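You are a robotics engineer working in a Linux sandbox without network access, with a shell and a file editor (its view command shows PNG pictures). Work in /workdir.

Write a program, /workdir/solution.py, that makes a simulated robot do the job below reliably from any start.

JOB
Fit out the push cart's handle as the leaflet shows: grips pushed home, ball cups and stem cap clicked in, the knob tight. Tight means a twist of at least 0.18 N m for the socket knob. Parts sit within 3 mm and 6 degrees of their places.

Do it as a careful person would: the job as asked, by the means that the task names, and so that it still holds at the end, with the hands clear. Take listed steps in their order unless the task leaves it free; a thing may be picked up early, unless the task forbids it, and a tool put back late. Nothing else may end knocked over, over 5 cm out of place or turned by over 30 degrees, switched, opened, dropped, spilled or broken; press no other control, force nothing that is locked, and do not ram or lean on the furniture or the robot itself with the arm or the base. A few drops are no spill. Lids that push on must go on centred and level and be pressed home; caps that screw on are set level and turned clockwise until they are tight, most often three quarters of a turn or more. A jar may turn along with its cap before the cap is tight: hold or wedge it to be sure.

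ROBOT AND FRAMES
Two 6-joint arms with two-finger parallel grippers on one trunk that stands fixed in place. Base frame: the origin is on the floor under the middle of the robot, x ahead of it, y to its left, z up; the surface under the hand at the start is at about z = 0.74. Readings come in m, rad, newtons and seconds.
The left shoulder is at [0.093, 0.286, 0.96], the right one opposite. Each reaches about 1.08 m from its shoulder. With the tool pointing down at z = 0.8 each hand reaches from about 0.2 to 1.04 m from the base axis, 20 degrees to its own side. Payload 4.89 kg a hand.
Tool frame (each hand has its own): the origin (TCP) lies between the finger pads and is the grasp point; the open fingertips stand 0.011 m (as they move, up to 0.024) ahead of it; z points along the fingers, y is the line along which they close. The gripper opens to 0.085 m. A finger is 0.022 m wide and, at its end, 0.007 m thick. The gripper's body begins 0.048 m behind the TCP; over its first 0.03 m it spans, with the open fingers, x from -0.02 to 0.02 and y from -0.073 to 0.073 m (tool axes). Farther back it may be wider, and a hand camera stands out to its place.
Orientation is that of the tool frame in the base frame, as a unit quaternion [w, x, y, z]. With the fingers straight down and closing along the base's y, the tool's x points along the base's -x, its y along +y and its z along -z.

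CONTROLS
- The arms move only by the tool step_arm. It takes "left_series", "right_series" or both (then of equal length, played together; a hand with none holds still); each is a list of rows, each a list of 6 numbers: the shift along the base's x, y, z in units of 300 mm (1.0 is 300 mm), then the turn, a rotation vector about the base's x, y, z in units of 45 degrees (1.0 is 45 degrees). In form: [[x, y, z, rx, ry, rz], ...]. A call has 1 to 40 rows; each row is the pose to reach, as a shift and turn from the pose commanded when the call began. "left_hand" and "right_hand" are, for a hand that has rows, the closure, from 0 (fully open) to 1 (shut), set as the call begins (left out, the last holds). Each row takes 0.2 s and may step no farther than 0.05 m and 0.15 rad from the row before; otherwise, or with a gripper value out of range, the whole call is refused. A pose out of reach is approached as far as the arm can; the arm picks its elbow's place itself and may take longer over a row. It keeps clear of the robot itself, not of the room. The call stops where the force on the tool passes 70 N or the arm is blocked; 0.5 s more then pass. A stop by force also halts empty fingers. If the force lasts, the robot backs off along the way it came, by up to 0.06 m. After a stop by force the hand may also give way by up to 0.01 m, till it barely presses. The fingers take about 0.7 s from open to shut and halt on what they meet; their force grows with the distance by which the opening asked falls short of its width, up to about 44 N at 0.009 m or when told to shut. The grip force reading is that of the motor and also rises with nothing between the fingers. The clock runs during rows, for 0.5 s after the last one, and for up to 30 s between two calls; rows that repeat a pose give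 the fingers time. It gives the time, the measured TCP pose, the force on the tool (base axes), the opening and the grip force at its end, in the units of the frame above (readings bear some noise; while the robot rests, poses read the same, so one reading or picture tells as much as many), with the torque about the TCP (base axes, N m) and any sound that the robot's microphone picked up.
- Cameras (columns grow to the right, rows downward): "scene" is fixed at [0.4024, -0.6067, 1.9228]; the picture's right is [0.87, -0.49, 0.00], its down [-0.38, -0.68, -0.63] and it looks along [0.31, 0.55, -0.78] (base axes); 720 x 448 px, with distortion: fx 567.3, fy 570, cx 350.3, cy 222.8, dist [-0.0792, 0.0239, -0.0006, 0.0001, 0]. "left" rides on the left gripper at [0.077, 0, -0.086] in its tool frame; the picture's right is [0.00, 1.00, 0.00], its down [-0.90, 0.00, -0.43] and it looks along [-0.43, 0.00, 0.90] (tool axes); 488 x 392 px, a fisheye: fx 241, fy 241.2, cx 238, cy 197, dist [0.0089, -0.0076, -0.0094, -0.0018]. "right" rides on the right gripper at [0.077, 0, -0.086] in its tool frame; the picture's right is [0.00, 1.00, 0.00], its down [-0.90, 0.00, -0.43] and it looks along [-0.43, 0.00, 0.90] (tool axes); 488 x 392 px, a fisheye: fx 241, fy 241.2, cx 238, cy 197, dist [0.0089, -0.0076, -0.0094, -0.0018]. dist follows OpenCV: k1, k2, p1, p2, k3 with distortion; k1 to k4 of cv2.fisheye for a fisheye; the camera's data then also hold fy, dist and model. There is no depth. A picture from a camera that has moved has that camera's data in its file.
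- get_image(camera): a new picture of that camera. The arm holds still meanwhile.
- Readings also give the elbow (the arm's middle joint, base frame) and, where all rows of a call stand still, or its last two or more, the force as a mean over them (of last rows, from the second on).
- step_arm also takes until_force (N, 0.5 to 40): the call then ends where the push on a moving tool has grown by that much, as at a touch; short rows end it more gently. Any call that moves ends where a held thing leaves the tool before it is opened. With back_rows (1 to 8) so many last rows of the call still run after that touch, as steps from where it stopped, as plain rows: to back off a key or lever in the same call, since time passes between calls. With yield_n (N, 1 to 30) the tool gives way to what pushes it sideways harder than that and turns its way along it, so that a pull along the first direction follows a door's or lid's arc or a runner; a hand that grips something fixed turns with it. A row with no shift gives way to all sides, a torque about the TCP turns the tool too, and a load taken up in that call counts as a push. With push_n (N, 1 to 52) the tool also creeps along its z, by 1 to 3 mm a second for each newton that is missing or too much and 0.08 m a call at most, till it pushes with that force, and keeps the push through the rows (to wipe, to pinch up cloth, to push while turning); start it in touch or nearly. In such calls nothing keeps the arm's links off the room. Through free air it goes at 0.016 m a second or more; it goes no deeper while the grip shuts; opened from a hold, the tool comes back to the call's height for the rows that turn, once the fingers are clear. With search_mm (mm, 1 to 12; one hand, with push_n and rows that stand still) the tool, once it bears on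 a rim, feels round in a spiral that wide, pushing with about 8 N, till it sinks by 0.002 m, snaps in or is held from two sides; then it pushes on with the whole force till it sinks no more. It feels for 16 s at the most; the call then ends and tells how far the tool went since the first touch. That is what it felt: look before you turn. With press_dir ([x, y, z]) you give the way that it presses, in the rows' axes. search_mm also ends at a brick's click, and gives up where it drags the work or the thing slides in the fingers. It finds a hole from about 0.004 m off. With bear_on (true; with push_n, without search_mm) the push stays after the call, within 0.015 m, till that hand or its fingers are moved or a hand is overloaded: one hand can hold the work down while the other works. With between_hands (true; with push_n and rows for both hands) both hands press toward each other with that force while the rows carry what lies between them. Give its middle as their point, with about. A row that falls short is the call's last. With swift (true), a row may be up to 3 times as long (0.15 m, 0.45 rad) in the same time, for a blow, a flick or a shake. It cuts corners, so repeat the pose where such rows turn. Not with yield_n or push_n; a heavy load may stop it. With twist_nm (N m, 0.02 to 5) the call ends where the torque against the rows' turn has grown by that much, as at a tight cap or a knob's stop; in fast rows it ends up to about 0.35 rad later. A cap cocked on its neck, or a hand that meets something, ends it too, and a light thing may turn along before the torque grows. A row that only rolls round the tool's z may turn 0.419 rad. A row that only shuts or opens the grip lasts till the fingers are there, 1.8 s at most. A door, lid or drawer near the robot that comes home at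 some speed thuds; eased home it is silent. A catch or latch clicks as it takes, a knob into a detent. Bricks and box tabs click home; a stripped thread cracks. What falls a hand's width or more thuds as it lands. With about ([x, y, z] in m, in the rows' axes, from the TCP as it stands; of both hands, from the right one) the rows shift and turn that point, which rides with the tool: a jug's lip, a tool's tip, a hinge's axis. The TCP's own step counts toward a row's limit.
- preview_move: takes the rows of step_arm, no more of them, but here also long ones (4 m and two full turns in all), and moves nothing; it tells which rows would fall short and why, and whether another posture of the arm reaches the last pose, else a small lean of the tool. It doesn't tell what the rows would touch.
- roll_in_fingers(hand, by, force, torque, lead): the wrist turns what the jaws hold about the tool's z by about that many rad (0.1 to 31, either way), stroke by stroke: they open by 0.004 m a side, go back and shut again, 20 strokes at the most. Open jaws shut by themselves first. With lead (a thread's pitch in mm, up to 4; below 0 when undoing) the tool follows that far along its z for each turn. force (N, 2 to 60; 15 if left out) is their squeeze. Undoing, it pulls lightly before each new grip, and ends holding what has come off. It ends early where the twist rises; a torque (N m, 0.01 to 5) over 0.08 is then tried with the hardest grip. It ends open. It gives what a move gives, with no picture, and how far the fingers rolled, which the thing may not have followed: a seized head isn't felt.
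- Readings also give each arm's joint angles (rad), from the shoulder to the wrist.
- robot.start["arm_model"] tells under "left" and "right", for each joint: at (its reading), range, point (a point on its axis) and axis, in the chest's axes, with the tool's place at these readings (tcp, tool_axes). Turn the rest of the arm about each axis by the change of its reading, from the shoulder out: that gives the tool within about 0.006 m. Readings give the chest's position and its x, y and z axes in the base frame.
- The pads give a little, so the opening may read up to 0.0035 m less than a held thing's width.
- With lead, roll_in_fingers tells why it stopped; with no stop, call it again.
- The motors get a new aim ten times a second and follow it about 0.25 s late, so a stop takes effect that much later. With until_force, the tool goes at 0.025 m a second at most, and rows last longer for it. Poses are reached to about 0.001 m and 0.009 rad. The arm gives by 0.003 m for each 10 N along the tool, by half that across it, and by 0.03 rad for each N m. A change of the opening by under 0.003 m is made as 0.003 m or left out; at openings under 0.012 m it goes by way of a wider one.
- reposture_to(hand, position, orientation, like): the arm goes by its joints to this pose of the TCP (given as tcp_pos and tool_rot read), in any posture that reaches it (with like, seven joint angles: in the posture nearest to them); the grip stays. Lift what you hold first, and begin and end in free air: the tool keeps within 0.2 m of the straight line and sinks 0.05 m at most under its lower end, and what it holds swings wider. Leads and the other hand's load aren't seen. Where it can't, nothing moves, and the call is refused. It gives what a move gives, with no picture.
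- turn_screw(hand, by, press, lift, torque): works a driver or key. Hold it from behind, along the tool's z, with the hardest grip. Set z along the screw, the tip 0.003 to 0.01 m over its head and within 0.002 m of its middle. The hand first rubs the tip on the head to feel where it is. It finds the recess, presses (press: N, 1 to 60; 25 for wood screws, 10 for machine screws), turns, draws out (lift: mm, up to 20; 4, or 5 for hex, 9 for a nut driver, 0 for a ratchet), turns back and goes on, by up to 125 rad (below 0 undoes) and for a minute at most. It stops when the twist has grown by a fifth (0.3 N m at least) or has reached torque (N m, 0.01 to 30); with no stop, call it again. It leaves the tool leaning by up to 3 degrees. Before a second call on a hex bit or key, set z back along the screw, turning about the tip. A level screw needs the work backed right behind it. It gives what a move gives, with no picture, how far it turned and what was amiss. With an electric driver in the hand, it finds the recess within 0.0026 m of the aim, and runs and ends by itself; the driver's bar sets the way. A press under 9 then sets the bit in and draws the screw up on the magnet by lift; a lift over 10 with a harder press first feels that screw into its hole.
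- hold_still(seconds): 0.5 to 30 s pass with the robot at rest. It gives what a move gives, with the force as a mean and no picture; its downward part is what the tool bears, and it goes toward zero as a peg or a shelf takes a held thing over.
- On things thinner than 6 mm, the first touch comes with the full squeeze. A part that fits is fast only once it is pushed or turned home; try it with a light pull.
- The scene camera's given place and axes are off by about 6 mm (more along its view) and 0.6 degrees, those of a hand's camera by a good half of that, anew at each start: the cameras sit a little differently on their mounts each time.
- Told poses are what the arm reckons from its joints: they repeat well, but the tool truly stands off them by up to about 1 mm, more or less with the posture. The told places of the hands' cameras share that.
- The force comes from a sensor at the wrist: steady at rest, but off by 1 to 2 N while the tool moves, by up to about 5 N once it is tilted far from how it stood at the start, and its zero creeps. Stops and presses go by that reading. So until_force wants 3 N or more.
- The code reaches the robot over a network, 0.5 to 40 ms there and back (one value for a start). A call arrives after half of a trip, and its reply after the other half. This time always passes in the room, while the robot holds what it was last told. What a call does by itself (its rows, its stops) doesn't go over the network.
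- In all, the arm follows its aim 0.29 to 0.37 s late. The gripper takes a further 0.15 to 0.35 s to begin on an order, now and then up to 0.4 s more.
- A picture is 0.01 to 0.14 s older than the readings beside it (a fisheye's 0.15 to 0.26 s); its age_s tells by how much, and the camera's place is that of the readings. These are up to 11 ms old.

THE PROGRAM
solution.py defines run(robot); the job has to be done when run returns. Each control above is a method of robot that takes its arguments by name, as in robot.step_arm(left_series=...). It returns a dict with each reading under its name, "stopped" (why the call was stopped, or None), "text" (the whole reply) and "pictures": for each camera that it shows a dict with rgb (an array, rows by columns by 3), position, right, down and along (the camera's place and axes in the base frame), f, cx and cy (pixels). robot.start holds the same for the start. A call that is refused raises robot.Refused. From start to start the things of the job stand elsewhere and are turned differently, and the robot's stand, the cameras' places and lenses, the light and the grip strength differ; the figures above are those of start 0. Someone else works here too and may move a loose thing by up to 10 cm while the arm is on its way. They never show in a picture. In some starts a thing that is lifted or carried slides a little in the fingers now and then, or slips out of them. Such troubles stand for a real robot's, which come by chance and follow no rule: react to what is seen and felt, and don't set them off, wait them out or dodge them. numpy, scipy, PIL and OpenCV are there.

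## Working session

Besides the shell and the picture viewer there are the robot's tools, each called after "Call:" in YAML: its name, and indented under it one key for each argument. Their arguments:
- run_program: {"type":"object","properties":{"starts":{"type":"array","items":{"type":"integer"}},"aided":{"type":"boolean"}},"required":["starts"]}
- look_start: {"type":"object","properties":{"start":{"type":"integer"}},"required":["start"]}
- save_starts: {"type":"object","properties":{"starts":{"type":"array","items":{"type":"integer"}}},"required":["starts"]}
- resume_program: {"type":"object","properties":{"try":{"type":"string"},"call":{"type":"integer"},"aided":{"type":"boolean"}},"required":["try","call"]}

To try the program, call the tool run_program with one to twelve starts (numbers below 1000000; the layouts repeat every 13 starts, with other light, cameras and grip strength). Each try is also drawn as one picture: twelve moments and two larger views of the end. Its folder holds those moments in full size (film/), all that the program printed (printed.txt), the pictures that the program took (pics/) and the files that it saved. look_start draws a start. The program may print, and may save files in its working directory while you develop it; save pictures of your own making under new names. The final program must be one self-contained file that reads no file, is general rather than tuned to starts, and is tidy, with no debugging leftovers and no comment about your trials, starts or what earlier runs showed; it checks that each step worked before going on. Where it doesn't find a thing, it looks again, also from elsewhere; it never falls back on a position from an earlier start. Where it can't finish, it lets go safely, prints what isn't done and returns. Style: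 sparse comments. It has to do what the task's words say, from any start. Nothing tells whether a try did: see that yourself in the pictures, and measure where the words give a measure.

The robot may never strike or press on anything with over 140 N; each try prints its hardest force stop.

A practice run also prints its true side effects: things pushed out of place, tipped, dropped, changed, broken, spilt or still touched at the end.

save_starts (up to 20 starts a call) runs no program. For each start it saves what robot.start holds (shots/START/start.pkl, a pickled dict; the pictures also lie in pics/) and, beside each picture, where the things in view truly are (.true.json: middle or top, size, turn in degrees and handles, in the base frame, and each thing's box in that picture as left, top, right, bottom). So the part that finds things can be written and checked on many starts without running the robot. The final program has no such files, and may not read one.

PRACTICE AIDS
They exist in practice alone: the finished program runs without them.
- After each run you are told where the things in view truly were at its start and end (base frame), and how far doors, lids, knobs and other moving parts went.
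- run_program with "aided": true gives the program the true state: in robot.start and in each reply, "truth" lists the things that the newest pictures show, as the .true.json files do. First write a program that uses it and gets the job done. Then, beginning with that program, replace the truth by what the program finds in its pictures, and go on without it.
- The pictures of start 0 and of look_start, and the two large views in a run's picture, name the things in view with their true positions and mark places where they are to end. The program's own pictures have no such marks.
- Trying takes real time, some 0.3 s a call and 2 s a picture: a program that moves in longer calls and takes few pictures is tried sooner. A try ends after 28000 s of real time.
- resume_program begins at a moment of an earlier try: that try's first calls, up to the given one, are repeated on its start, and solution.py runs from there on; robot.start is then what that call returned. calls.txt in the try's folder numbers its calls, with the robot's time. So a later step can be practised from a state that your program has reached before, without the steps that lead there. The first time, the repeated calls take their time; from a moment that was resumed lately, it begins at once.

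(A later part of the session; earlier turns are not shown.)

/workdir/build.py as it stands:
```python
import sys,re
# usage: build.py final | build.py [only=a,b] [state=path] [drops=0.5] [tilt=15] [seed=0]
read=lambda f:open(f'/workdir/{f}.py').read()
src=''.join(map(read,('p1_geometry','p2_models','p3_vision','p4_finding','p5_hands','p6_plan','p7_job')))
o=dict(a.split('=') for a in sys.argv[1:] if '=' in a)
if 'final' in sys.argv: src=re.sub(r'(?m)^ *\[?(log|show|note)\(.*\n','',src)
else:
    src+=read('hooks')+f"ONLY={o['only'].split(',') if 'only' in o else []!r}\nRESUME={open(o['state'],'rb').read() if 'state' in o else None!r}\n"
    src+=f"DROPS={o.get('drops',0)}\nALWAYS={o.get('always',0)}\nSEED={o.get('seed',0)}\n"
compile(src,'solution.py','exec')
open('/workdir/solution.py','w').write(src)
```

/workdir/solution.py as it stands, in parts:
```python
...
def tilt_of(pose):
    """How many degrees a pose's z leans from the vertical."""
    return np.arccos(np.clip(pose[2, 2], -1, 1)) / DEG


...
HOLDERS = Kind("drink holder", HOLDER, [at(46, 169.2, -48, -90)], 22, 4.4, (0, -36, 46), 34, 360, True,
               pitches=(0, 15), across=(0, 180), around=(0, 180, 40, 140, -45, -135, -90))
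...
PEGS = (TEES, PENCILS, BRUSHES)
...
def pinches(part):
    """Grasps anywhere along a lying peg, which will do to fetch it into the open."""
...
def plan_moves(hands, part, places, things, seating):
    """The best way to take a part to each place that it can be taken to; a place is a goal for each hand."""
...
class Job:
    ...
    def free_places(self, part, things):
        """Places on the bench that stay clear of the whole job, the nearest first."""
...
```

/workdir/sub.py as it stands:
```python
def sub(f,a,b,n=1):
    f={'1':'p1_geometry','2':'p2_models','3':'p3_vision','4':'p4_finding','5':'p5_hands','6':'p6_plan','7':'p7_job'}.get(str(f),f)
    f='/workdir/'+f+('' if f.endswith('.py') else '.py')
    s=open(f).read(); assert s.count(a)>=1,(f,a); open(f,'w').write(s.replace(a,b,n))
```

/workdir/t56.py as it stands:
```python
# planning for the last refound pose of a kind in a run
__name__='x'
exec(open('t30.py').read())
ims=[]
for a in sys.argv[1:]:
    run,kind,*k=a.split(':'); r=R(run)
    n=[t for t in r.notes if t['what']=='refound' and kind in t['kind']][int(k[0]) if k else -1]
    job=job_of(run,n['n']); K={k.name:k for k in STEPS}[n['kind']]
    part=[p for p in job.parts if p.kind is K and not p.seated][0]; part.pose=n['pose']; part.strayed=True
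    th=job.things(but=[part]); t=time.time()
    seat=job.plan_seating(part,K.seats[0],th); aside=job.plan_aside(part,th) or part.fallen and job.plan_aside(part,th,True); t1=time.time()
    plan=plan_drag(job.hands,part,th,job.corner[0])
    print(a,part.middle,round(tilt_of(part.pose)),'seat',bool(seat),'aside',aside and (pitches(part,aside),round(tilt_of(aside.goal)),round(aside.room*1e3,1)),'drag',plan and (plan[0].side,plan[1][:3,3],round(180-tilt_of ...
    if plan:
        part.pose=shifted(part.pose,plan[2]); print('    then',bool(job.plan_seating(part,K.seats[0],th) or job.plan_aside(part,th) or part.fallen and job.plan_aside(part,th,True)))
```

```bash
cd /workdir; cat p5_*.py; cat hooks.py; cat g2.sh
```

```text
# ---------------------------------------------------------------- the arms

DOWN = np.diag([-1.0, 1.0, -1.0])
OPEN = 0.085
GIVE = 0.6 * MM          # per newton


class Trouble(Exception):
    """A step did not go as planned."""


class DeadEnd(Exception):
    """Trying again will not help."""


def pointing(yaw, pitch=0.0):
    """Tool axes with the fingers down, closing across the heading yaw and swung toward it by pitch."""
    return turn(yaw * UP) @ turn([0, -pitch, 0]) @ DOWN


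@dataclass
class Posture:
    bearing: float           # of the arm's plane
    stretch: float           # from the shoulder to the wrist
    roll: float
    fold: float              # 1 where the wrist's axes line up
    joints: np.ndarray       # points in the wrist's housings


class Hand:
    def __init__(self, rig, side):
        self.rig, self.side = rig, side
        self.sign = 1 if side == "left" else -1
        self.base = np.array(rig.reply["chest position"]) + rig.reply["arm_model"][side]["point"][0]
        self.home = frame([0.62, 0.42 * self.sign + 0.04, 1.0], pointing(0))
        self.eye = Eye()
        self.bias = np.zeros(6)
        self.part = self.held = None

    def reading(self, name):
        return np.array(self.rig.reply[f"{self.side}_{name}"], float)

    @property
    def told(self):
        return frame(self.reading("tcp_pos"), Rotation.from_quat(np.roll(self.reading("tool_rot"), -1)).as_matrix())

    @property
    def tool(self):
        return nudged(self.told, self.bias)

    @property
    def width(self):
        return float(self.reading("gripper_width"))

    def look(self):
        reply = self.rig.call("get_image", camera=self.side)
        view = View(reply["pictures"][self.side], self.eye, self.width)
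        self.bias = between(self.told, view.tool)
        if self.eye.cast is None:
            view.learn_cast()
        return view

    def posture(self, pose):
        wrist = pose[:3, 3] - 0.242 * pose[:3, 2] - self.base
        bearing = np.arctan2(wrist[1], wrist[0]) + self.sign * np.arcsin(0.134 / max(norm(wrist[:2]), 0.134))
        side = heading(bearing + np.pi / 2)
        link = unit(np.cross(pose[:3, 2], side))
        joints = wrist + np.array([0 * link, -0.1 * link] + [self.sign * out * side - 0.1 * link for out in (0.067, 0.134)])
        roll = np.arctan2(-pose[:3, 0] @ np.cross(link, pose[:3, 2]), -pose[:3, 0] @ link)
        return Posture(bearing, norm(joints[-1]), roll, abs(pose[:3, 2] @ side), self.base + joints)

    def reaches(self, pose):
        posture = self.posture(pose)
        return 0.25 < posture.stretch < 0.803 and abs(posture.roll) < 2.8 and posture.fold < 0.9

    def _spread(self, pose):
        """A pose as position, lean from straight down, and yaw counted the way that the wrist can turn."""
        lean = swing(-UP, pose[:3, 2])
        posture = self.posture(pose)
        wound = posture.bearing + posture.roll
        return np.r_[pose[:3, 3], lean, wound + wrap(yaw_of(turn(-lean) @ pose[:3, :3] @ DOWN) - wound)]

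    def line(self, start, end, stride):
        """Poses from start, which is left out, to end."""
        a, b = self._spread(start), self._spread(end)
        count = int(max(norm(b[:3] - a[:3]) / stride, (norm(b[3:6] - a[3:6]) + abs(b[6] - a[6])) / 0.135)) + 1
        return [frame(row[:3], turn(row[3:6]) @ pointing(row[6])) for row in np.linspace(a, b, count + 1)[1:]]

    def order(self, poses, opening=None, start=None):
        start = self.tool if start is None else start
        rows = [(between(start, pose) / np.repeat([0.3, np.pi / 4], 3)).tolist() for pose in poses]
        order = {f"{self.side}_series": rows}
        if opening is not None:
            order[f"{self.side}_hand"] = float(np.clip(1 - opening / OPEN, 0, 1))
        return order

    def play(self, poses, opening=None, start=None, **options):
        """Runs through the poses, a row each; returns why the arm was stopped, if it was.
        Rows count from the last aim; where the tool is held away from that, give it as start."""
        start = self.tool if start is None else start
        while poses:
            count = min([40, len(poses)] + [k for k, pose in enumerate(poses) if norm(between(start, pose)[3:]) > 2.6])
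            stopped = self.rig.call("step_arm", **self.order(poses[:count], opening, start), **options)["stopped"]
            if stopped and "left the tool" in stopped:
                raise Trouble("the part left the fingers")
            if stopped:
                return stopped
            start, poses = poses[count - 1], poses[count:]
        return None

    def move(self, *goals, opening=None, stride=0.04, rest=0):
        """Goes through free air by way of the goals."""
        poses, last = [], self.tool
        for goal in goals:
            if norm(between(last, goal)) > 1e-5:
                poses += poses[-1:] + self.line(last, goal, stride)
            last = goal
        self.follow((poses or [last]) + [last] * rest, opening)

    def follow(self, poses, opening=None):
        stopped = self.play(poses, opening)
        miss = between(self.tool, poses[-1])
        if stopped or norm(miss[:3]) > 0.015 or norm(miss[3:]) > 0.1:
            raise Trouble(f"the {self.side} arm did not arrive: {stopped or 'it fell short'}")

    def settle(self, goal):
        """Takes out what is left of the error after a move."""
        for _ in range(2):
            if norm(between(self.tool, goal)[:3]) > 0.5 * MM:
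                self.move(goal)

    def feel(self, goal, force, stride=5 * MM):
        """Goes to the goal, or until it touches; returns whether it did touch."""
        return bool(self.play(self.line(self.tool, goal, stride), until_force=force))

    def push(self, way, force, far=0.0):
        """Pushes until the force is met, at most far and as much as the arm gives; returns whether it was met."""
        return self.feel(shifted(self.tool, way * (far + (force + 4) * GIVE)), force, 3 * MM)

    def search(self, way, radius_mm):
        self.play([self.tool] * 2, push_n=10, press_dir=way.tolist(), search_mm=radius_mm)
        self.push(way, 4, 5 * MM)

    def jaws(self, opening):
        self.play([self.tool], opening)

    def grips(self, kind):
        """Whether the opening is that of a part; foam gives, and a fallen part may be held where it is slimmer."""
        least = {GRIPS: 20, TEES: 2, BRUSHES: 9, TUBES: 27, CAPS: 11, CUPS: 19, KNOBS: 19}.get(kind, kind.width - 2.8)
        return least < self.width / MM < kind.width + 2.8


class Rig:
    def __init__(self, robot):
        self.robot, self.reply = robot, robot.start
        self.hands = [Hand(self, "left"), Hand(self, "right")]
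        self.snaps = 0

    def call(self, name, **arguments):
        try:
            self.reply = {**self.reply, **getattr(self.robot, name)(**arguments)}
        except self.robot.Refused as refusal:
            raise Trouble(f"{name} was refused: {refusal}") from refusal
        self.snaps += any(line.startswith("heard") and "snap" in line for line in self.reply["text"].splitlines())
        return self.reply

    def move_both(self, goals):
        lines = [hand.line(hand.tool, goal, 0.04) for hand, goal in zip(self.hands, goals)]
        count = max(map(len, lines)) + 2
        lines = [[hand.tool] + line + line[-1:] * (count - len(line)) for hand, line in zip(self.hands, lines)]
        for k in range(0, count, 20):
            orders = [hand.order(line[k + 1:k + 21], OPEN, line[k]) for hand, line in zip(self.hands, lines)]
            if self.call("step_arm", **orders[0], **orders[1])["stopped"]:
                raise Trouble(f"the arms were stopped: {self.reply['stopped']}")


# ---- development hooks
import pickle, time, os, traceback
np.set_printoptions(precision=2,suppress=True,linewidth=170)
_n=[0]; _LOG=open('log.txt','w',buffering=1); _VIEWS=[]; _NOTES=[]
def _p(*a): print(*a,file=_LOG)
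def log(*a): _p('   >',*[np.round(x,4).tolist() if isinstance(x,np.ndarray) and abs(x).max()<2 and x.size==3 else x for x in a])
_call=Rig.call
_KNOWN=('tcp_pos','tool_rot','ft_force','wrist_torque','gripper_width','finger_force','joint angles','elbow','chest','time_s','joints allow','mean force')
def _logged(self,name,**a):
    r=_call(self,name,**a); _n[0]+=1
    if name=='get_image':
        _p(_n[0],'look',a['camera'])
        _VIEWS.append(dict(r['pictures'][a['camera']],cam=a['camera'],tag=str(_n[0]),w=r[a['camera']+'_gripper_width'],truth=r.get('truth')))
        return r
    h='left' if 'left_series' in a or a.get('hand')=='left' else 'right'
    o={k:(np.round(v,2).tolist() if not isinstance(v,str) else v) for k,v in a.items() if 'series' not in k and k!='press_dir'}
    _p(_n[0],h[0],len(a.get(h+'_series',[])),str(o or '').replace("'",""),'t',r['time_s'],r[h+'_tcp_pos'],'F',r[h+'_ft_force'],'M',r[h+'_wrist_torque'],'w',r[h+'_gripper_width'],r[h+'_finger_force'])
    for l in r['text'].split('\n'):
        if not any(x in l.split(':')[0] for x in _KNOWN): _p('   |',l.replace("the force on the tool changed by as much as was asked; the commanded pose now lies on the row's line, as far along as the tool got",'touch').replace('; the commanded pose is now the measured one','')[:200])
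    return r
Rig.call=_logged
def _true(kind,at):
    c=[t for t in (_VIEWS[-1]['truth'] or []) if kind.name.split()[-1] in t['name']] if _VIEWS else []
    return min(c,key=lambda t:norm(np.array(t['centre'])-at)) if c else None
def note(what,hand,part=None):
    part=part or hand.part; k=part.kind
    _NOTES.append(dict(what=what,n=_n[0],kind=k.name,side=hand.side,tool=hand.tool,held=None if hand.held is None else hand.held.copy(),pose=part.pose.copy(),w=hand.width))
    if what=='aim':
        m=carry(hand.tool@hand.held,k.shape.middle); t=_true(k,m)
        if t and norm(t['centre']-m)<.04: log('TRUE slide',np.round((np.array(t['centre'])-m)@hand.tool[:3,:3]*1e3),'tilt',t['tilt'],'pitch',round(np.degrees(np.arccos(-hand.tool[2,2]))))
    if what=='refound':
        t=_true(k,part.middle); log('refound',k.name,part.middle,round(np.degrees(np.arccos(np.clip(part.pose[2,2],-1,1)))),'TRUE',t and (t['centre'],t['tilt']))
    if what=='done' and _VIEWS[-1]['truth']:
        t=_true(k,carry(part.pose,k.shape.middle))
        if t: log('TRUE',t['centre'],t['yaw'],t['tilt'])
def keep(part,place,known,count):
    t=_true(part.kind,place); K={id(k.shape):k.name for k in STEPS}; K.update({id(CONSOLE):'CONSOLE',id(BOARD):'BOARD',id(STUDS):'STUDS'})
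    _NOTES.append(dict(what='inspected',n=_n[0],kind=part.kind.name,place=place,views=[int(v['tag']) for v in _VIEWS[-count:]] if count else [],truth=t,
        known=[(K.get(id(s)) or [s.points[i]/MM for i in s.pieces],p.copy()) for s,p in known]))
    return 'TRUE',t and (t['centre'],t['tilt'])
def show(v,items,tag,k=2):
    im=cv2.resize(np.ascontiguousarray(v.rgb[:,:,::-1]),None,fx=k,fy=k,interpolation=cv2.INTER_CUBIC)
    im=(255*(np.clip(im,0,255)/255)**.7).astype(np.uint8)
    for shape,pose in items:
        L=Outline(v,shape,pose,spacing=3)
        for q,o in zip(L.pixels,L.outer):
            q=((q+.5)*k-.5).round().astype(int); im[q[1]:q[1]+2,q[0]:q[0]+2]=(255,0,255) if o else (0,255,255)
    cv2.imwrite(f'd{_n[0]:03d}_{tag}.jpg',im[::-1,::-1])
def _dump(job):
    st=dict(parts=[(p.kind.name,p.pose,p.seated) for p in job.parts if not p.lost],fixtures=[([s.points[i]/MM for i in s.pieces],p) for s,p in job.fixtures],
        console=[job.console[h] for h in job.hands],eyes=[(h.eye.seat,h.eye.cast,h.bias,h.base) for h in job.hands],corner=job.corner,n=_n[0])
    pickle.dump(st,open(f'state{_n[0]:03d}.pkl','wb'))
    _save()
def _save():
    for v in _VIEWS: v['rgb']=np.asarray(v['rgb'],np.uint8)
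    pickle.dump(_VIEWS,open('views.pkl','wb')); pickle.dump(_NOTES,open('notes.pkl','wb'))
def pitches(part,plan): return [round(np.degrees(np.arcsin(T[2,0]))) for T in (part.pose@plan.spin@plan.grasp,plan.goal@plan.grasp)]
def restore(Job,robot,st,job=None):
    job=job or Job(robot); K={k.name:k for k in STEPS}
    job.parts=[Part(K[p[0]],p[1],seated=p[2]) for p in st['parts']]; job.fixtures=[(Shape(a,[],'mixed' if a[0][:,2].max()>200 else None),p) for a,p in st['fixtures']]; job.corner=st['corner']
    for h,c,e in zip(job.hands,st['console'],st['eyes']): job.console[h]=c; h.eye.seat,h.eye.cast,h.bias,h.base=e
    return job
_persist=Job.persist; _gave=[]; _withdraw=Job.withdraw
def _persisted(job,step,*a):
    if step.__name__=='survey' and RESUME is not None:
        st=pickle.loads(RESUME); _n[0]=st['n']; restore(Job,None,st,job); return
    if step.__name__=='free_hemmed':
        _dump(job); _p('STATE',_n[0],'survey')
        if any(p.seated for p in job.parts) or ONLY: return
    if a:
        kind,seat=a; g=job.console[job.hands[0]]@seat
        if ONLY and not any(kind.name.endswith(o) for o in ONLY): return
        if any(p.kind is kind and p.seated and norm(p.pose[:2,3]-g[:2,3])<.012 for p in job.parts): return
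        _dump(job); _p('STATE',_n[0],kind.name)
    try: _persist(job,step,*a)
    except DeadEnd as e:
        log('GAVE UP',e)
        _gave.append(str(e))
        if not DROPS or _gave.count(str(e))>2: raise
Job.persist=_persisted
def _withdrawn(job): _withdraw(job); _dump(job); _p('END',_n[0])
Job.withdraw=_withdrawn
_seat=Job.seat; _dropped=set(); _rng=[None]
def _seat_or_drop(job,part,plan):
    hand=plan.hand
    if DROPS and part not in _dropped and _rng[0].random()<DROPS:
        _dropped.add(part); g=_rng[0]
        goal=shifted(plan.goal,way_out(part.kind,plan.goal)*(part.kind.entry+12)*MM)@inv(hand.held)
        L=low_route(hand,goal,job.things(hand,[part]),job.corner[0]); k=int(g.uniform(0,.85)*len(L))
        if k: hand.follow(L[:k])
        try: hand.play(L[k:k+5],(part.kind.width+(40 if part.kind is HOLDERS else 16))*MM)
        except Trouble: pass
        log('DROPPED',part.kind.name,carry(hand.tool@hand.held,part.kind.shape.middle),k,len(L))
        part.pose,part.lost,hand.part=hand.tool@hand.held,True,None
        hand.move(*raised(hand.tool,60))
        raise Trouble('test drop')
    _seat(job,part,plan)
Job.seat=_seat_or_drop
_confirm=Job.confirm
def _confirmed(job,hand,part,goal):
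    _confirm(job,hand,part,goal)
    if ALWAYS:
        pose=job.inspect(part,carry(goal,part.kind.shape.middle),[goal])[0]; log('CHECK',part.kind.name,None if pose is None else (in_place(part.kind,pose,goal),between(goal,pose)*1e3))
Job.confirm=_confirmed
_run=run
def run(robot):
    if 'arm_model' not in robot.start: robot.start['arm_model']={s:{'point':[[.06,y,0]]} for s,y in (('left',.42),('right',-.42))}
    _rng[0]=np.random.default_rng(int(abs(robot.start['left_tcp_pos'][0]*1e4+robot.start['right_tcp_pos'][1]*1e4))+SEED)
    try: _run(robot)
    except Exception:
        _p(traceback.format_exc()); _save(); raise
#!/bin/bash
# compact digest
for d in runs/$1_start${2:-*}; do echo "### $d $(grep -c . $d/log.txt) $(tail -1 $d/printed.txt | cut -c1-90)"; grep -E "TROUBLE|GAVE|aside|inspected|DROPPED|crack|Traceback|Error|drawing" $d/log.txt | grep -v "test drop" | python3 -c "
import sys,re
out=[]
for l in sys.stdin:
    l=l.strip(' >|\n'); l=re.sub(r'(\d\.\d\d\d)\d',r'\1',l).replace('0.','.').replace(', ',',')
    for a,b in (('===== ',''),('golf ',''),('umbrella ',''),('ball cup','cup'),('stem ',''),('foam ',''),('drink ',''),('TROUBLE the','!'),('DROPPED','\n D'),('there is no way to get at the','no way')): l=l.replace(a,b)
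    m=re.match(r'inspected (\w+) \[.*?\] \d (None|\(\[.*?\],\d+\)) \(.TRUE.,(.*)\)',l)
    if m:
        g,t=eval(m[2]),eval(m[3]); ok=g and t and sum((a-b)**2 for a,b in zip(g[0],t[0]))<.004**2
        l='i:-' if not g else f'i:{g[0]}{g[1]}'.replace('0.','.').replace(' ','')+('' if ok else f' T{t}'.replace('0.','.').replace(', ',','))
    l=re.sub(r'^aside (\w+) (\w)\w+ (\S+) \[.*?\] ',r'aside \1 \2 \3 ',l); l=re.sub(r'(D \w+) \[.*',r'\1',l); l=re.sub('drawing out.*','draw',l)
    out.append(l)
print('; '.join(out))"; done
```

```bash
cd /workdir; python3 - <<'E'
from sub import sub
sub(6,"""    low, high = 36 if kind is HOLDERS else 61, 150 if kind in PEGS else 136
    return 0 if slant < low else 90 if slant < high else 180""","""    return 0 if slant < (36 if kind is HOLDERS else 61) else 90 if slant < 136 else 180""")
sub(6,"""    if kind in PEGS and not seating and tilt_of(pose) < 150:
        yield from pinches(part)
        return""","""    if kind in PEGS and not seating:
        yield from pinches(part) if tilt_of(pose) < 150 else ()
        return""")
sub(7,"""        for plan in plan_moves(self.hands, part, self.free_places(part, things), things, False):
            moved""","""        plans = plan_moves(self.hands, part, self.free_places(part, things), things, False)
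        for plan in itertools.islice(plans, 4 if roundabout else None):
            moved""")
E
timeout 200 python3 t56.py 018_34:tee; python3 build.py && cat x1.py >> solution.py; tail -3 solution.py; ./g2.sh 019
```

```text
018_34:tee [ 0.9041 -0.0632  0.767 ] 180 seat False aside None drag ('right', array([ 0.9045, -0.0807,  0.8146]), 15, array([ 5., 19.,  0.])) 0 1
    then False
        job.withdraw()
    except Exception:
        _p(traceback.format_exc()); _save()
### runs/019_start0 1111 The handle is fitted out.
i:[.672,.308,.747]0; ! cap has moved; 
 D ball; i:-; i:-; i:-; i:-; i:-; i:-; i:-; i:-; i:-; i:-; i:-; i:-; i:-; i:-; i:-; GAVE UP no ball was found; i:[.867,.077,.796]1; i:[.87,.053,.796]9 T([.869,.049,.795],0); ! tee does not sit in its place; i:[.867,.049,.796]1; i:[.868,.021,.796]1; draw
### runs/019_start1 911 The handle is fitted out.
aside tube r 15.0 [0,0] 0; 
 D cap; i:[.773,.11,.817]1; 
 D cup; i:[.782,.474,.751]0; 
 D cup; i:[.855,.376,.751]0 T([.809,.03,.791],0); i:[.87,.021,.796]1; 
 D holder; i:[.781,.356,.767]0
### runs/019_start2 846 The handle is fitted out.
aside holder l 15.0 [0,0] 0; 
 D cap; i:[.787,.131,.796]1; aside cap l 2.3 [0,0] 0; i:[.808,.088,.817]0; 
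 D ball; i:[.92,.257,.761]0; i:[.869,.076,.796]1; i:[.868,.021,.795]4
### runs/019_start3 1045 The handle is fitted out.
aside knob r 7.0 [0,0] 0; 
 D grip; i:[.706,-.129,.756]0; 
 D cap; i:[.689,.166,.747]0; i:[.809,.09,.818]0; i:[.868,.049,.796]2; i:[.87,.023,.796]5; 
 D tube; i:[.643,-.246,.795]0 T([.63,-.198,.757],88); i:[.629,-.195,.759]92; ! tube has moved; aside tube r 15.0 [45,-47] 0; i:[.629,-.195,.76]92 T([.63,-.198,.757],88); ! tube has moved; aside tube r 15.0 [45,-47] 0; i:-; i:[.629,-.197,.756]88; ! tube has moved; aside tube r 15.0 [45,-43] 0
### runs/019_start4 1842 The handle is fitted out.

 D grip; i:[.933,.062,.756]0; aside grip r 8.2 [0,0] 0; GAVE UP no way grip; 
 D cup; i:[.822,.271,.751]0; i:[.809,.088,.818]0; 
 D ball; i:-; i:-; i:-; i:-; i:-; i:-; i:-; i:-; i:-; i:-; GAVE UP no ball was found; ! left arm did not arrive: it fell short; ! left arm did not arrive: it fell short; ! left arm did not arrive: it fell short; ! left arm did not arrive: it fell short; ! left arm did not arrive: it fell short; ! left arm did not arrive: it fell short; ! left arm did not arrive: it fell short; ! left arm did not arrive: it fell short; ! left arm did not arrive: it fell short; ! left arm did not arrive: it fell short; ! left arm did not arrive: it fell short; ! left arm did not arrive: it fell short; GAVE UP the left arm did not arrive: it fell short; ! tee did not go in; i:[.944,-.15,.763]86; aside tee r 1.7 [-8,-4] 90; ! tee was not caught; aside tee r 1.7 [-15,-11] 90; ! tee was not caught; aside tee r .2 [-25,-21] 90; i:[.921,-.203,.771]12; ! tee has moved; i:[.921,-.203,.772]12; i:[.87,.077,.797]2; i:[.947,-.153,.763]86; ! tee has moved; aside tee r 1.7 [-8,-4] 90; ! tee was not caught; aside tee r 1.7 [-15,-11] 90; ! tee was not caught; aside tee r 1.4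 [-25,-21] 90; i:[.914,-.236,.771]12; ! tee has moved; i:[.914,-.236,.772]12; i:[.869,.049,.796]1; i:[.967,-.174,.743]86; ! tee has moved; aside tee r .5 [35,30] 90; ! tee was not caught; aside tee r 1.1 [35,30] 90; i:[.701,.266,.743]86; ! tee was not caught; i:[.901,-.27,.787]6; ! pencil has moved; ! pencil has moved; 
 D pencil; i:-; i:[.971,.024,.745]90 T([.959,.019,.743],90); aside pencil l 4.6 [35,34] 90; draw; i:[.854,-.142,.771]49; aside pencil r 5.5 [8,-41] 0; i:[.938,-.123,.792]9; ! brush has moved
### runs/019_start5 1093 The handle is fitted out.

 D cup; i:[.745,.283,.755]45 T([.809,.03,.791],0); aside cup l 6.9 [15,-30] 0; 
 D ball; i:-; i:-; i:-; i:-; i:[.964,.557,.761]0; i:[.868,.049,.796]2; i:[.868,.022,.795]0; 
 D brush; i:[.838,-.026,.796]89 T([.813,-.009,.798],87); aside brush l .8 [-8,-7] 90; ! brush has moved; aside brush l .8 [-8,-7] 90; i:[.76,-.1,.78]40; i:[.835,-.246,.757]0; ! socket has moved; ! part left the fingers; i:[.828,-.15,.751]0 TNone
```

Call:
run_program:
  starts: [0,1,2,3,4,5]
  aided: true

```text
start 0: the program ran to its end; ended at 386 s after 149 calls; force stops 0; side effects: none; picture: runs/020_start0/film.png
truly, at the start (base frame, m): foam grip middle [0.72, 0.267, 0.756], turned -89.0 degrees; foam grip middle [0.665, 0.103, 0.756], turned -57.0 degrees; golf ball middle [0.942, 0.435, 0.77], turned -86.0 degrees; golf ball middle [0.946, 0.377, 0.77], turned -86.0 degrees; golf ball middle [0.95, 0.319, 0.77], turned -86.0 degrees; golf tee middle [0.938, -0.14, 0.772], turned -65.0 degrees; golf tee middle [0.954, -0.172, 0.772], turned -65.0 degrees; golf tee middle [0.969, -0.205, 0.772], turned -65.0 degrees; score pencil middle [0.982, -0.237, 0.789], turned -65.0 degrees; club brush middle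 [0.919, -0.102, 0.793], turned -65.0 degrees; console lid middle [0.772, 0.462, 0.752], turned -93.0 degrees; drink holder middle [0.67, 0.393, 0.768], turned -78.0 degrees; umbrella socket middle [0.838, -0.156, 0.758], turned -116.0 degrees; umbrella tube middle [0.746, -0.277, 0.795], turned -98.0 degrees; stem cap middle [0.658, 0.238, 0.747], turned -56.0 degrees; ball cup middle [0.908, 0.513, 0.751], turned -106.0 degrees
truly, at the end (base frame, m): foam grip middle [0.72, 0.267, 0.756], turned -89.0 degrees; foam grip middle [0.665, 0.103, 0.756], turned -57.0 degrees; golf ball middle [0.942, 0.435, 0.77], turned -86.0 degrees; golf ball middle [0.946, 0.377, 0.77], turned -86.0 degrees; golf ball middle [0.95, 0.319, 0.77], turned -86.0 degrees; golf tee middle [0.761, -0.185, 0.743], turned -130.0 degrees; golf tee middle [0.881, -0.269, 0.743], turned -98.0 degrees; golf tee middle [0.969, -0.205, 0.772], turned -65.0 degrees; score pencil middle [0.982, -0.237, 0.789], turned -65.0 degrees; club brush middle [0.754, -0.211, 0.748], turned -125.0 degrees; console lid middle [0.772, 0.462, 0.752], turned -93.0 degrees; drink holder middle [0.67, 0.393, 0.768], turned -78.0 degrees; umbrella socket middle [0.838, -0.156, 0.758], turned -116.0 degrees; umbrella tube middle [0.746, -0.277, 0.795], turned -98.0 degrees; stem cap middle [0.694, 0.177, 0.747], turned -56.0 degrees; ball cup middle [0.908, 0.513, 0.751], turned -106.0 degrees

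start 1: the program ran to its end; ended at 429 s after 167 calls; force stops 0; side effects: none; picture: runs/020_start1/film.png
truly, at the start (base frame, m): foam grip middle [0.685, 0.16, 0.756], turned -99.0 degrees; foam grip middle [0.664, -0.038, 0.756], turned -60.0 degrees; golf ball middle [0.92, 0.521, 0.77], turned -89.0 degrees; golf ball middle [0.921, 0.463, 0.77], turned -89.0 degrees; golf ball middle [0.922, 0.405, 0.77], turned -89.0 degrees; golf tee middle [0.984, -0.223, 0.772], turned -114.0 degrees; golf tee middle [0.969, -0.256, 0.772], turned -114.0 degrees; golf tee middle [0.954, -0.289, 0.772], turned -114.0 degrees; score pencil middle [0.939, -0.321, 0.789], turned -114.0 degrees; club brush middle [1.0, -0.184, 0.793], turned -114.0 degrees; console lid middle [0.772, 0.395, 0.752], turned -89.0 degrees; drink holder middle [0.657, 0.427, 0.768], turned -89.0 degrees; umbrella socket middle [0.86, -0.166, 0.758], turned -111.0 degrees; umbrella tube middle [0.774, -0.138, 0.795], turned -87.0 degrees; stem cap middle [0.657, 0.261, 0.747], turned -83.0 degrees; ball cup middle [0.77, 0.492, 0.751], turned -54.0 degrees
truly, at the end (base frame, m): foam grip middle [0.685, 0.16, 0.756], turned -99.0 degrees; foam grip middle [0.664, -0.038, 0.756], turned -60.0 degrees; golf ball middle [0.92, 0.521, 0.77], turned -89.0 degrees; golf ball middle [0.921, 0.463, 0.77], turned -89.0 degrees; golf ball middle [0.922, 0.405, 0.77], turned -89.0 degrees; golf tee middle [0.984, -0.223, 0.772], turned -114.0 degrees; golf tee middle [0.701, -0.269, 0.743], turned -131.0 degrees; golf tee middle [0.954, -0.289, 0.772], turned -114.0 degrees; score pencil middle [0.888, -0.249, 0.743], turned -128.0 degrees; club brush middle [0.798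, -0.288, 0.748], turned 174.0 degrees; console lid middle [0.772, 0.395, 0.752], turned -89.0 degrees; drink holder middle [0.657, 0.427, 0.768], turned -89.0 degrees; umbrella socket middle [0.86, -0.166, 0.758], turned -111.0 degrees; umbrella tube middle [0.774, -0.138, 0.795], turned -87.0 degrees; stem cap middle [0.657, 0.261, 0.747], turned -83.0 degrees; ball cup middle [0.77, 0.492, 0.751], turned -54.0 degrees

start 2: the program ran to its end; ended at 325 s after 120 calls; force stops 0; side effects: none; picture: runs/020_start2/film.png
truly, at the start (base frame, m): foam grip middle [0.659, 0.149, 0.756], turned -90.0 degrees; foam grip middle [0.701, -0.045, 0.756], turned -68.0 degrees; golf ball middle [1.005, 0.506, 0.77], turned -124.0 degrees; golf ball middle [0.972, 0.459, 0.77], turned -124.0 degrees; golf ball middle [0.939, 0.411, 0.77], turned -124.0 degrees; golf tee middle [0.913, -0.153, 0.772], turned -87.0 degrees; golf tee middle [0.915, -0.189, 0.772], turned -87.0 degrees; golf tee middle [0.916, -0.225, 0.772], turned -87.0 degrees; score pencil middle [0.917, -0.261, 0.789], turned -87.0 degrees; club brush middle [0.909, -0.111, 0.793], turned -87.0 degrees; console lid middle [0.709, 0.476, 0.752], turned -74.0 degrees; drink holder middle [0.756, 0.323, 0.768], turned -65.0 degrees; umbrella socket middle [0.824, -0.211, 0.758], turned -75.0 degrees; umbrella tube middle [0.734, -0.228, 0.795], turned -70.0 degrees; stem cap middle [0.718, 0.22, 0.747], turned -65.0 degrees; ball cup middle [0.803, 0.51, 0.751], turned -120.0 degrees
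truly, at the end (base frame, m): foam grip middle [0.659, 0.149, 0.756], turned -90.0 degrees; foam grip middle [0.701, -0.045, 0.756], turned -68.0 degrees; golf ball middle [1.005, 0.506, 0.77], turned -124.0 degrees; golf ball middle [0.972, 0.459, 0.77], turned -124.0 degrees; golf ball middle [0.939, 0.411, 0.77], turned -124.0 degrees; golf tee middle [0.913, -0.153, 0.772], turned -87.0 degrees; golf tee middle [0.849, -0.163, 0.743], turned -107.0 degrees; golf tee middle [0.916, -0.225, 0.772], turned -87.0 degrees; score pencil middle [0.917, -0.261, 0.789], turned -87.0 degrees; club brush middle [0.909, -0.111, 0.793], turned -87.0 degrees; console lid middle [0.709, 0.476, 0.752], turned -74.0 degrees; drink holder middle [0.756, 0.323, 0.768], turned -65.0 degrees; umbrella socket middle [0.818, -0.229, 0.758], turned -75.0 degrees; umbrella tube middle [0.734, -0.228, 0.795], turned -70.0 degrees; stem cap middle [0.698, 0.253, 0.747], turned -65.0 degrees; ball cup middle [0.823, 0.534, 0.751], turned -120.0 degrees

start 3: the program ran to its end; ended at 480 s after 181 calls; force stops 0; side effects: none; picture: runs/020_start3/film.png
truly, at the start (base frame, m): foam grip middle [0.669, 0.115, 0.756], turned -87.0 degrees; foam grip middle [0.646, -0.015, 0.756], turned -102.0 degrees; golf ball middle [0.99, 0.457, 0.77], turned -63.0 degrees; golf ball middle [1.016, 0.405, 0.77], turned -63.0 degrees; golf ball middle [1.043, 0.354, 0.77], turned -63.0 degrees; golf tee middle [0.919, -0.135, 0.772], turned -96.0 degrees; golf tee middle [0.916, -0.17, 0.772], turned -96.0 degrees; golf tee middle [0.912, -0.206, 0.772], turned -96.0 degrees; score pencil middle [0.907, -0.241, 0.789], turned -96.0 degrees; club brush middle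 [0.922, -0.092, 0.793], turned -96.0 degrees; console lid middle [0.778, 0.43, 0.752], turned -89.0 degrees; drink holder middle [0.671, 0.421, 0.768], turned -105.0 degrees; umbrella socket middle [0.75, -0.198, 0.758], turned -109.0 degrees; umbrella tube middle [0.637, -0.245, 0.795], turned -93.0 degrees; stem cap middle [0.667, 0.202, 0.747], turned -99.0 degrees; ball cup middle [0.854, 0.522, 0.751], turned -105.0 degrees
truly, at the end (base frame, m): foam grip middle [0.669, 0.115, 0.756], turned -87.0 degrees; foam grip middle [0.646, -0.015, 0.756], turned -102.0 degrees; golf ball middle [0.99, 0.457, 0.77], turned -63.0 degrees; golf ball middle [1.016, 0.405, 0.77], turned -63.0 degrees; golf ball middle [1.043, 0.354, 0.77], turned -63.0 degrees; golf tee middle [0.919, -0.135, 0.772], turned -96.0 degrees; golf tee middle [0.714, -0.322, 0.743], turned -37.0 degrees; golf tee middle [0.814, -0.284, 0.743], turned 39.0 degrees; score pencil middle [0.907, -0.241, 0.789], turned -96.0 degrees; console lid middle [0.778, 0.43, 0.752], turned -89.0 degrees; drink holder middle [0.671, 0.421, 0.768], turned -105.0 degrees; umbrella socket middle [0.75, -0.198, 0.758], turned -109.0 degrees; umbrella tube middle [0.833, -0.204, 0.756], turned -165.0 degrees; stem cap middle [0.686, 0.257, 0.747], turned -97.0 degrees; ball cup middle [0.854, 0.522, 0.751], turned -105.0 degrees; ball cup middle [0.855, 0.459, 0.751], turned -98.0 degrees

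start 4: the program ran to its end; ended at 537 s after 207 calls; force stops 0; side effects: console umbrella on the floor; picture: runs/020_start4/film.png
truly, at the start (base frame, m): foam grip middle [0.69, 0.152, 0.756], turned -102.0 degrees; foam grip middle [0.678, 0.016, 0.756], turned -70.0 degrees; golf ball middle [0.964, 0.406, 0.77], turned -93.0 degrees; golf ball middle [0.961, 0.348, 0.77], turned -93.0 degrees; golf ball middle [0.957, 0.29, 0.77], turned -93.0 degrees; golf tee middle [0.93, -0.172, 0.772], turned -104.0 degrees; golf tee middle [0.921, -0.207, 0.772], turned -104.0 degrees; golf tee middle [0.913, -0.242, 0.772], turned -104.0 degrees; score pencil middle [0.903, -0.276, 0.789], turned -104.0 degrees; club brush middle [0.938, -0.13, 0.793], turned -104.0 degrees; console lid middle [0.775, 0.419, 0.752], turned -92.0 degrees; drink holder middle [0.68, 0.426, 0.768], turned -92.0 degrees; umbrella socket middle [0.805, -0.16, 0.758], turned -80.0 degrees; umbrella tube middle [0.75, -0.261, 0.795], turned -61.0 degrees; stem cap middle [0.735, 0.309, 0.747], turned -73.0 degrees; ball cup middle [0.759, 0.532, 0.751], turned -92.0 degrees
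truly, at the end (base frame, m): foam grip middle [0.69, 0.152, 0.756], turned -102.0 degrees; foam grip middle [0.678, 0.016, 0.756], turned -70.0 degrees; golf ball middle [0.964, 0.406, 0.77], turned -93.0 degrees; golf ball middle [0.961, 0.348, 0.77], turned -93.0 degrees; golf ball middle [0.957, 0.29, 0.77], turned -93.0 degrees; golf tee middle [0.738, -0.272, 0.743], turned 35.0 degrees; golf tee middle [0.921, -0.207, 0.772], turned -104.0 degrees; golf tee middle [0.913, -0.242, 0.772], turned -104.0 degrees; score pencil middle [0.903, -0.276, 0.789], turned -104.0 degrees; club brush middle [0.938, -0.13, 0.793], turned -104.0 degrees; console lid middle [0.775, 0.419, 0.752], turned -92.0 degrees; drink holder middle [0.68, 0.426, 0.768], turned -92.0 degrees; umbrella socket middle [0.834, -0.215, 0.758], turned -73.0 degrees; umbrella tube middle [0.552, -0.647, 0.017], turned -18.0 degrees; stem cap middle [0.735, 0.309, 0.747], turned -73.0 degrees; ball cup middle [0.768, 0.548, 0.751], turned -92.0 degrees

start 5: the program ran to its end; ended at 445 s after 176 calls; force stops 0; side effects: console umbrella on the floor; picture: runs/020_start5/film.png
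truly, at the start (base frame, m): foam grip middle [0.79, 0.268, 0.756], turned -81.0 degrees; foam grip middle [0.663, 0.036, 0.756], turned -119.0 degrees; golf ball middle [0.915, 0.417, 0.77], turned -90.0 degrees; golf ball middle [0.915, 0.359, 0.77], turned -90.0 degrees; golf ball middle [0.915, 0.301, 0.77], turned -90.0 degrees; golf tee middle [0.988, -0.104, 0.772], turned -118.0 degrees; golf tee middle [0.971, -0.136, 0.772], turned -118.0 degrees; golf tee middle [0.954, -0.167, 0.772], turned -118.0 degrees; score pencil middle [0.936, -0.198, 0.789], turned -118.0 degrees; club brush middle [1.007, -0.066, 0.793], turned -118.0 degrees; console lid middle [0.773, 0.442, 0.752], turned -99.0 degrees; drink holder middle [0.677, 0.441, 0.768], turned -104.0 degrees; umbrella socket middle [0.848, -0.191, 0.758], turned -73.0 degrees; umbrella tube middle [0.7, -0.279, 0.795], turned -84.0 degrees; stem cap middle [0.705, 0.303, 0.747], turned -123.0 degrees; ball cup middle [0.87, 0.492, 0.751], turned -61.0 degrees
truly, at the end (base frame, m): foam grip middle [0.79, 0.268, 0.756], turned -81.0 degrees; foam grip middle [0.663, 0.036, 0.756], turned -119.0 degrees; golf ball middle [0.915, 0.417, 0.77], turned -90.0 degrees; golf ball middle [0.915, 0.359, 0.77], turned -90.0 degrees; golf ball middle [0.915, 0.301, 0.77], turned -90.0 degrees; golf tee middle [0.801, -0.302, 0.743], turned -156.0 degrees; score pencil middle [0.936, -0.198, 0.789], turned -118.0 degrees; club brush middle [1.007, -0.066, 0.793], turned -118.0 degrees; console lid middle [0.773, 0.442, 0.752], turned -99.0 degrees; drink holder middle [0.677, 0.441, 0.768], turned -104.0 degrees; umbrella socket middle [0.848, -0.191, 0.758], turned -73.0 degrees; umbrella tube middle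 [0.759, -0.867, 0.017], turned 24.0 degrees; stem cap middle [0.705, 0.303, 0.747], turned -123.0 degrees; ball cup middle [0.87, 0.492, 0.751], turned -61.0 degrees; ball cup middle [0.841, 0.418, 0.751], turned -89.0 degrees; ball cup middle [0.842, 0.349, 0.755], turned -89.0 degrees
```

```bash
cd /workdir; for s in 0 1 2 3 4 5; do echo "## $s"; grep -E "PROBE|RESULT|drag|TROUBLE|Traceback|Error|probe" runs/020_start$s/log.txt | cut -c1-220; done
```

```text
## 0
   > ===== drag stem cap left [0.6553, 0.2402, 0.7783] 0 [ 40.   -69.28   0.  ]
   > RESULT stem cap wanted [ 40. -69.   0.] got [ 36. -61.   0.] 0 ([0.658, 0.238, 0.747], 0) ([0.694, 0.177, 0.747], 0)
   > ===== drag golf tee right [0.9022, -0.2736, 0.7705] 0 [-19.32   5.18   0.  ]
   > RESULT golf tee wanted [-19.   5.   0.] got [-11.   3.   0.] 86 ([0.893, -0.272, 0.743], 86) ([0.881, -0.269, 0.743], 86)
   > ===== drag brush right [0.7799, -0.2321, 0.8602] 0 [-42.43  42.43   0.  ]
   > RESULT brush wanted [-42.  42.   0.] got [-31.  29. -40.] 89 ([0.779, -0.234, 0.788], 0) ([0.754, -0.211, 0.748], 87)
   > TROUBLE the right arm did not arrive: it fell short
## 1
   > ===== drag pencil right [0.8192, -0.257, 0.8522] 0 [ 10.   -17.32   0.  ]
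   > RESULT pencil wanted [ 10. -17.   0.] got [ 68.   7. -41.] 90 ([0.821, -0.255, 0.784], 0) ([0.888, -0.249, 0.743], 90)
   > ===== drag brush right [0.8066, -0.2518, 0.8602] 0 [-10.35 -38.64   0.  ]
   > RESULT brush wanted [-10. -39.   0.] got [-10. -38. -40.] 89 ([0.809, -0.25, 0.788], 0) ([0.798, -0.288, 0.748], 87)
   > ===== drag golf tee right [0.7139, -0.286, 0.7705] 0 [-5.18 19.32  0.  ]
   > RESULT golf tee wanted [-5. 19.  0.] got [-5. 11.  0.] 86 ([0.706, -0.28, 0.743], 86) ([0.701, -0.269, 0.743], 86)
   > ===== drag knob right [0.7608, -0.2116, 0.7866] 0 [-19.32  -5.18   0.  ]
   > RESULT knob wanted [-19.  -5.   0.] got [-46.  72.  -0.] 0 None None
## 2
   > probe skipped 60
   > probe skipped 72
   > probe skipped 84
   > probe skipped 96
   > probe skipped 108
   > ===== drag stem cap left [0.7155, 0.2208, 0.7783] 0 [-20.    34.64   0.  ]
   > RESULT stem cap wanted [-20.  35.   0.] got [-20.  34.  -0.] 0 ([0.718, 0.22, 0.747], 0) ([0.698, 0.253, 0.747], 0)
   > ===== drag ball cup left [0.797, 0.5051, 0.7866] 0 [20.   34.64  0.  ]
   > RESULT ball cup wanted [20. 35.  0.] got [20. 23.  0.] 0 ([0.803, 0.51, 0.751], 0) ([0.823, 0.534, 0.751], 0)
   > ===== drag umbrella socket right [0.8308, -0.2149, 0.7991] 0 [ -5.18 -19.32   0.  ]
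   > RESULT umbrella socket wanted [ -5. -19.   0.] got [ -5. -20.   0.] 0 ([0.824, -0.211, 0.758], 0) ([0.818, -0.229, 0.758], 0)
   > ===== drag golf tee right [0.8723, -0.1715, 0.7701] 0 [-19.32   5.18   0.  ]
   > RESULT golf tee wanted [-19.   5.   0.] got [-13.   4.   0.] 86 ([0.862, -0.167, 0.743], 86) ([0.849, -0.163, 0.743], 86)
## 3
   > ===== drag golf tee right [0.8283, -0.2663, 0.7705] 0 [ 40.   -69.28   0.  ]
   > RESULT golf tee wanted [ 40. -69.   0.] got [ -7. -24.   0.] 86 ([0.821, -0.261, 0.743], 86) ([0.814, -0.284, 0.743], 86)
   > ===== drag stem cap left [0.6657, 0.2044, 0.7783] 0 [20.71 77.27  0.  ]
   > RESULT stem cap wanted [21. 77.  0.] got [19. 55.  0.] 0 ([0.667, 0.202, 0.747], 0) ([0.686, 0.257, 0.747], 0)
   > ===== drag umbrella tube right [0.8476, -0.2357, 0.7959] 0 [-20.    34.64   0.  ]
   > RESULT umbrella tube wanted [-20.  35.   0.] got [-13.  26.  -0.] 89 ([0.846, -0.231, 0.757], 88) ([0.833, -0.204, 0.756], 88)
   > ===== drag golf tee right [0.6688, -0.3057, 0.7705] 0 [ 40.   -69.28   0.  ]
   > RESULT golf tee wanted [ 40. -69.   0.] got [ 45. -26.  -0.] 86 ([0.669, -0.296, 0.743], 86) ([0.714, -0.322, 0.743], 86)
## 4
   > probe skipped 60
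   > probe skipped 72
   > probe skipped 84
   > probe skipped 96
   > probe skipped 108
   > ===== drag umbrella tube right [0.7667, -0.3128, 0.8866] 0 [20.  0.  0.]
   > RESULT umbrella tube wanted [20.  0.  0.] got [20.  0.  0.] 26 ([0.552, -0.647, 0.017], 88) ([0.552, -0.647, 0.017], 88)
   > ===== drag umbrella socket right [0.8118, -0.1658, 0.7992] 0 [-57.96 -15.53   0.  ]
   > RESULT umbrella socket wanted [-58. -16.   0.] got [ 29. -55.   0.] 0 ([0.805, -0.16, 0.758], 0) ([0.834, -0.215, 0.758], 0)
   > ===== drag ball cup left [0.7533, 0.5281, 0.7866] 0 [10.   17.32  0.  ]
   > RESULT ball cup wanted [10. 17.  0.] got [10. 16. -0.] 0 ([0.759, 0.532, 0.751], 0) ([0.768, 0.548, 0.751], 0)
   > ===== drag golf tee right [0.7582, -0.2913, 0.7705] 0 [-14.14  14.14   0.  ]
   > RESULT golf tee wanted [-14.  14.   0.] got [-12.  12.  -0.] 86 ([0.75, -0.284, 0.743], 86) ([0.738, -0.272, 0.743], 86)
## 5
   > ===== drag umbrella tube right [0.7969, -0.3128, 0.8866] 0 [-14.14 -14.14   0.  ]
   > RESULT umbrella tube wanted [-14. -14.   0.] got [-14. -14.   0.] 26 ([0.759, -0.867, 0.017], 88) ([0.759, -0.867, 0.017], 88)
   > ===== drag ball cup left [0.8463, 0.3478, 0.7866] 0 [-20.   0.   0.]
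   > RESULT ball cup wanted [-20.   0.   0.] got [-10.  -2.   5.] 46 ([0.87, 0.492, 0.751], 0) ([0.87, 0.492, 0.751], 0)
   > ===== drag golf tee right [0.8019, -0.2956, 0.7704] 0 [  5.18 -19.32   0.  ]
   > RESULT golf tee wanted [  5. -19.   0.] got [  3. -15.   0.] 86 ([0.798, -0.286, 0.743], 86) ([0.801, -0.302, 0.743], 86)
   > ===== drag knob right [0.7454, -0.2162, 0.7866] 0 [ 5.18 19.32  0.  ]
   > RESULT knob wanted [ 5. 19.  0.] got [ 4. 20. -0.] 0 None None
```

```bash
cd /workdir; grep -n -B14 -A6 "TROUBLE the right arm" runs/020_start0/log.txt | cut -c1-250; echo ------; grep -n -m2 -B16 -A6 "TROUBLE the left arm" runs/019_start4/log.txt | cut -c1-250
```

```text
251-   >   anyhow [0.7755, -0.2282, 0.7466] 171 0.33 0.8 114 -8 -42
252-   > inspected brush [0.777, -0.263, 0.833] 3 None ('TRUE', ([0.754, -0.211, 0.748], 87))
253-   > refound brush [0.7471, -0.2052, 0.7483] 89 TRUE ([0.754, -0.211, 0.748], 87)
254-   > RESULT brush wanted [-42.  42.   0.] got [-31.  29. -40.] 89 ([0.779, -0.234, 0.788], 0) ([0.754, -0.211, 0.748], 87)
255-134 r 24 {right_hand: 0.68} t 360.1 [0.9365, -0.1416, 0.8403] F [0.6, -0.3, 0.0] M [0.0, 0.14, 0.02] w 0.0268 0.2
256-135 look right
257-   > sighted golf tee [ 0.4   0.19  0.    0.67  3.03 -0.  ] 0.95
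258-136 r 1  t 361.1 [0.937, -0.1407, 0.8337] F [0.9, -1.1, 0.7] M [0.12, 0.19, 0.06] w 0.0268 0.0
259-137 r 3 {until_force: 6} t 362.7 [0.9371, -0.1407, 0.8104] F [0.9, -0.5, 0.7] M [0.02, 0.17, 0.03] w 0.0268 0.0
260-138 r 1 {right_hand: 1.0} t 364.1 [0.9371, -0.1406, 0.8104] F [0.7, -0.5, 0.5] M [0.03, 0.16, 0.04] w 0.0104 43.2
261-   > grasp miss [-0.07 -0.16 -0.5  -2.36  8.22 -1.56] 0.0104
262-139 r 3  t 365.4 [0.9369, -0.1407, 0.8348] F [1.2, -0.9, -0.6] M [0.11, 0.18, 0.03] w 0.0104 43.7
263-140 r 18  t 369.1 [0.9613, -0.0241, 0.8152] F [1.3, -0.8, 0.7] M [0.06, 0.26, 0.04] w 0.0104 43.7
264-   | right hand out of reach, approached as far as the arm can: row 13 (row 13: joint 3 at its end (1 is at the shoulder); short by 0.013 m and 0.0 rad)
265:   > TROUBLE the right arm did not arrive: it fell short
266-141 r 1  t 370.1 [0.96, -0.0248, 0.8355] F [1.1, -0.5, 0.1] M [0.02, 0.19, 0.03] w 0.0104 44.0
267-142 r 25  t 375.8 [0.7588, -0.1684, 0.8407] F [1.4, -0.2, 0.3] M [0.01, 0.24, -0.01] w 0.0104 43.4
268-143 look right
269-   > held [-0.21 -0.13  0.01  0.74 -1.86 -0.  ] 0.78
270-   > TRUE slide [-0.0, 1.0, 0.0] tilt 1 pitch 17
271-144 r 1  t 377.2 [0.757, -0.1695, 0.8297] F [1.2, -0.6, 0.8] M [0.06, 0.23, 0.03] w 0.0104 43.6
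------
585-   > ===== lid left 13.6 1.13 [0, 0]
586-336 l 17 {left_hand: 0.69} t 728.2 [0.7751, 0.4193, 0.8067] F [-0.1, 0.3, 0.5] M [-0.03, -0.02, 0.0] w 0.0265 0.0
587-337 look left
588-   > sighted lid [-0.31  1.06  0.12  0.    0.    5.07] 0.81
589-338 l 1  t 729.2 [0.7752, 0.4206, 0.8003] F [-0.1, 0.4, 0.2] M [-0.05, -0.03, 0.0] w 0.0265 0.1
590-339 l 3 {until_force: 6} t 730.8 [0.7751, 0.4207, 0.7765] F [-0.2, 0.5, 0.4] M [-0.07, -0.03, 0.0] w 0.0265 0.1
591-340 l 1 {left_hand: 1.0} t 732.1 [0.7751, 0.4207, 0.7764] F [-0.5, 0.3, 0.5] M [-0.04, -0.09, 0.01] w 0.0099 36.7
592-   > grasp miss [-0.03 -0.27  0.18 -2.45  0.49 -2.23] 0.0099
593-341 l 2  t 733.1 [0.7753, 0.4196, 0.7883] F [-0.4, 0.6, -0.4] M [-0.07, -0.06, 0.0] w 0.0099 37.2
594-342 l 22  t 738.7 [0.8691, 0.1921, 0.8454] F [1.3, 4.8, 13.6] M [-0.46, -0.06, 0.03] w 0.0099 36.6
595-343 l 10  t 741.3 [0.8665, 0.1444, 0.8467] F [-2.6, -0.3, 13.9] M [0.12, 0.04, 0.02] w 0.0099 36.4
596-344 look left
597-   > held [ 0.1  -0.09 -0.01 -0.03 -0.   -1.8 ] 0.66
598-   > TRUE slide [ 2. -1.  0.] tilt 1 pitch 0
599-   > console [ 0.03 -0.34 -0.04  0.    0.    0.  ] 0.76
600-345 l 3  t 742.9 [0.8663, 0.1439, 0.8457] F [-8.4, 2.6, 43.9] M [0.56, 0.18, 0.08] w 0.0099 36.7
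601:   > TROUBLE the left arm did not arrive: it fell short
602-346 l 1  t 743.8 [0.8662, 0.1443, 0.8461] F [0.8, 0.8, 10.0] M [0.08, -0.1, -0.01] w 0.0099 37.1
603:   > TROUBLE the left arm did not arrive: it fell short
604-347 l 1  t 744.6 [0.8657, 0.1443, 0.86] F [-0.1, 0.1, -0.2] M [-0.01, -0.01, -0.02] w 0.0099 37.0
605-348 l 22  t 749.9 [0.8601, 0.3401, 0.8118] F [0.1, -0.1, -0.3] M [0.02, -0.02, 0.0] w 0.0099 36.7
606-349 l 8  t 752.2 [0.859, 0.3921, 0.8122] F [-0.8, 0.0, -0.4] M [0.02, -0.12, -0.01] w 0.0099 37.3
607-350 look left
608-   > held [-0.06  0.21 -0.12  1.27 -0.18 -1.27] 0.69
609-   > TRUE slide [1.0, 0.0, 0.0] tilt 0 pitch 0
```

```bash
cd /workdir; python3 build.py && tail -3 solution.py && head -3 solution.py | cut -c1-200; mkdir -p old/v021 && cp p?_*.py old/v021/
```

```text
DROPS=0
ALWAYS=0
SEED=0
"""Fits out the push cart's handle console, step by step as its leaflet shows."""
import itertools
from contextlib import suppress
```

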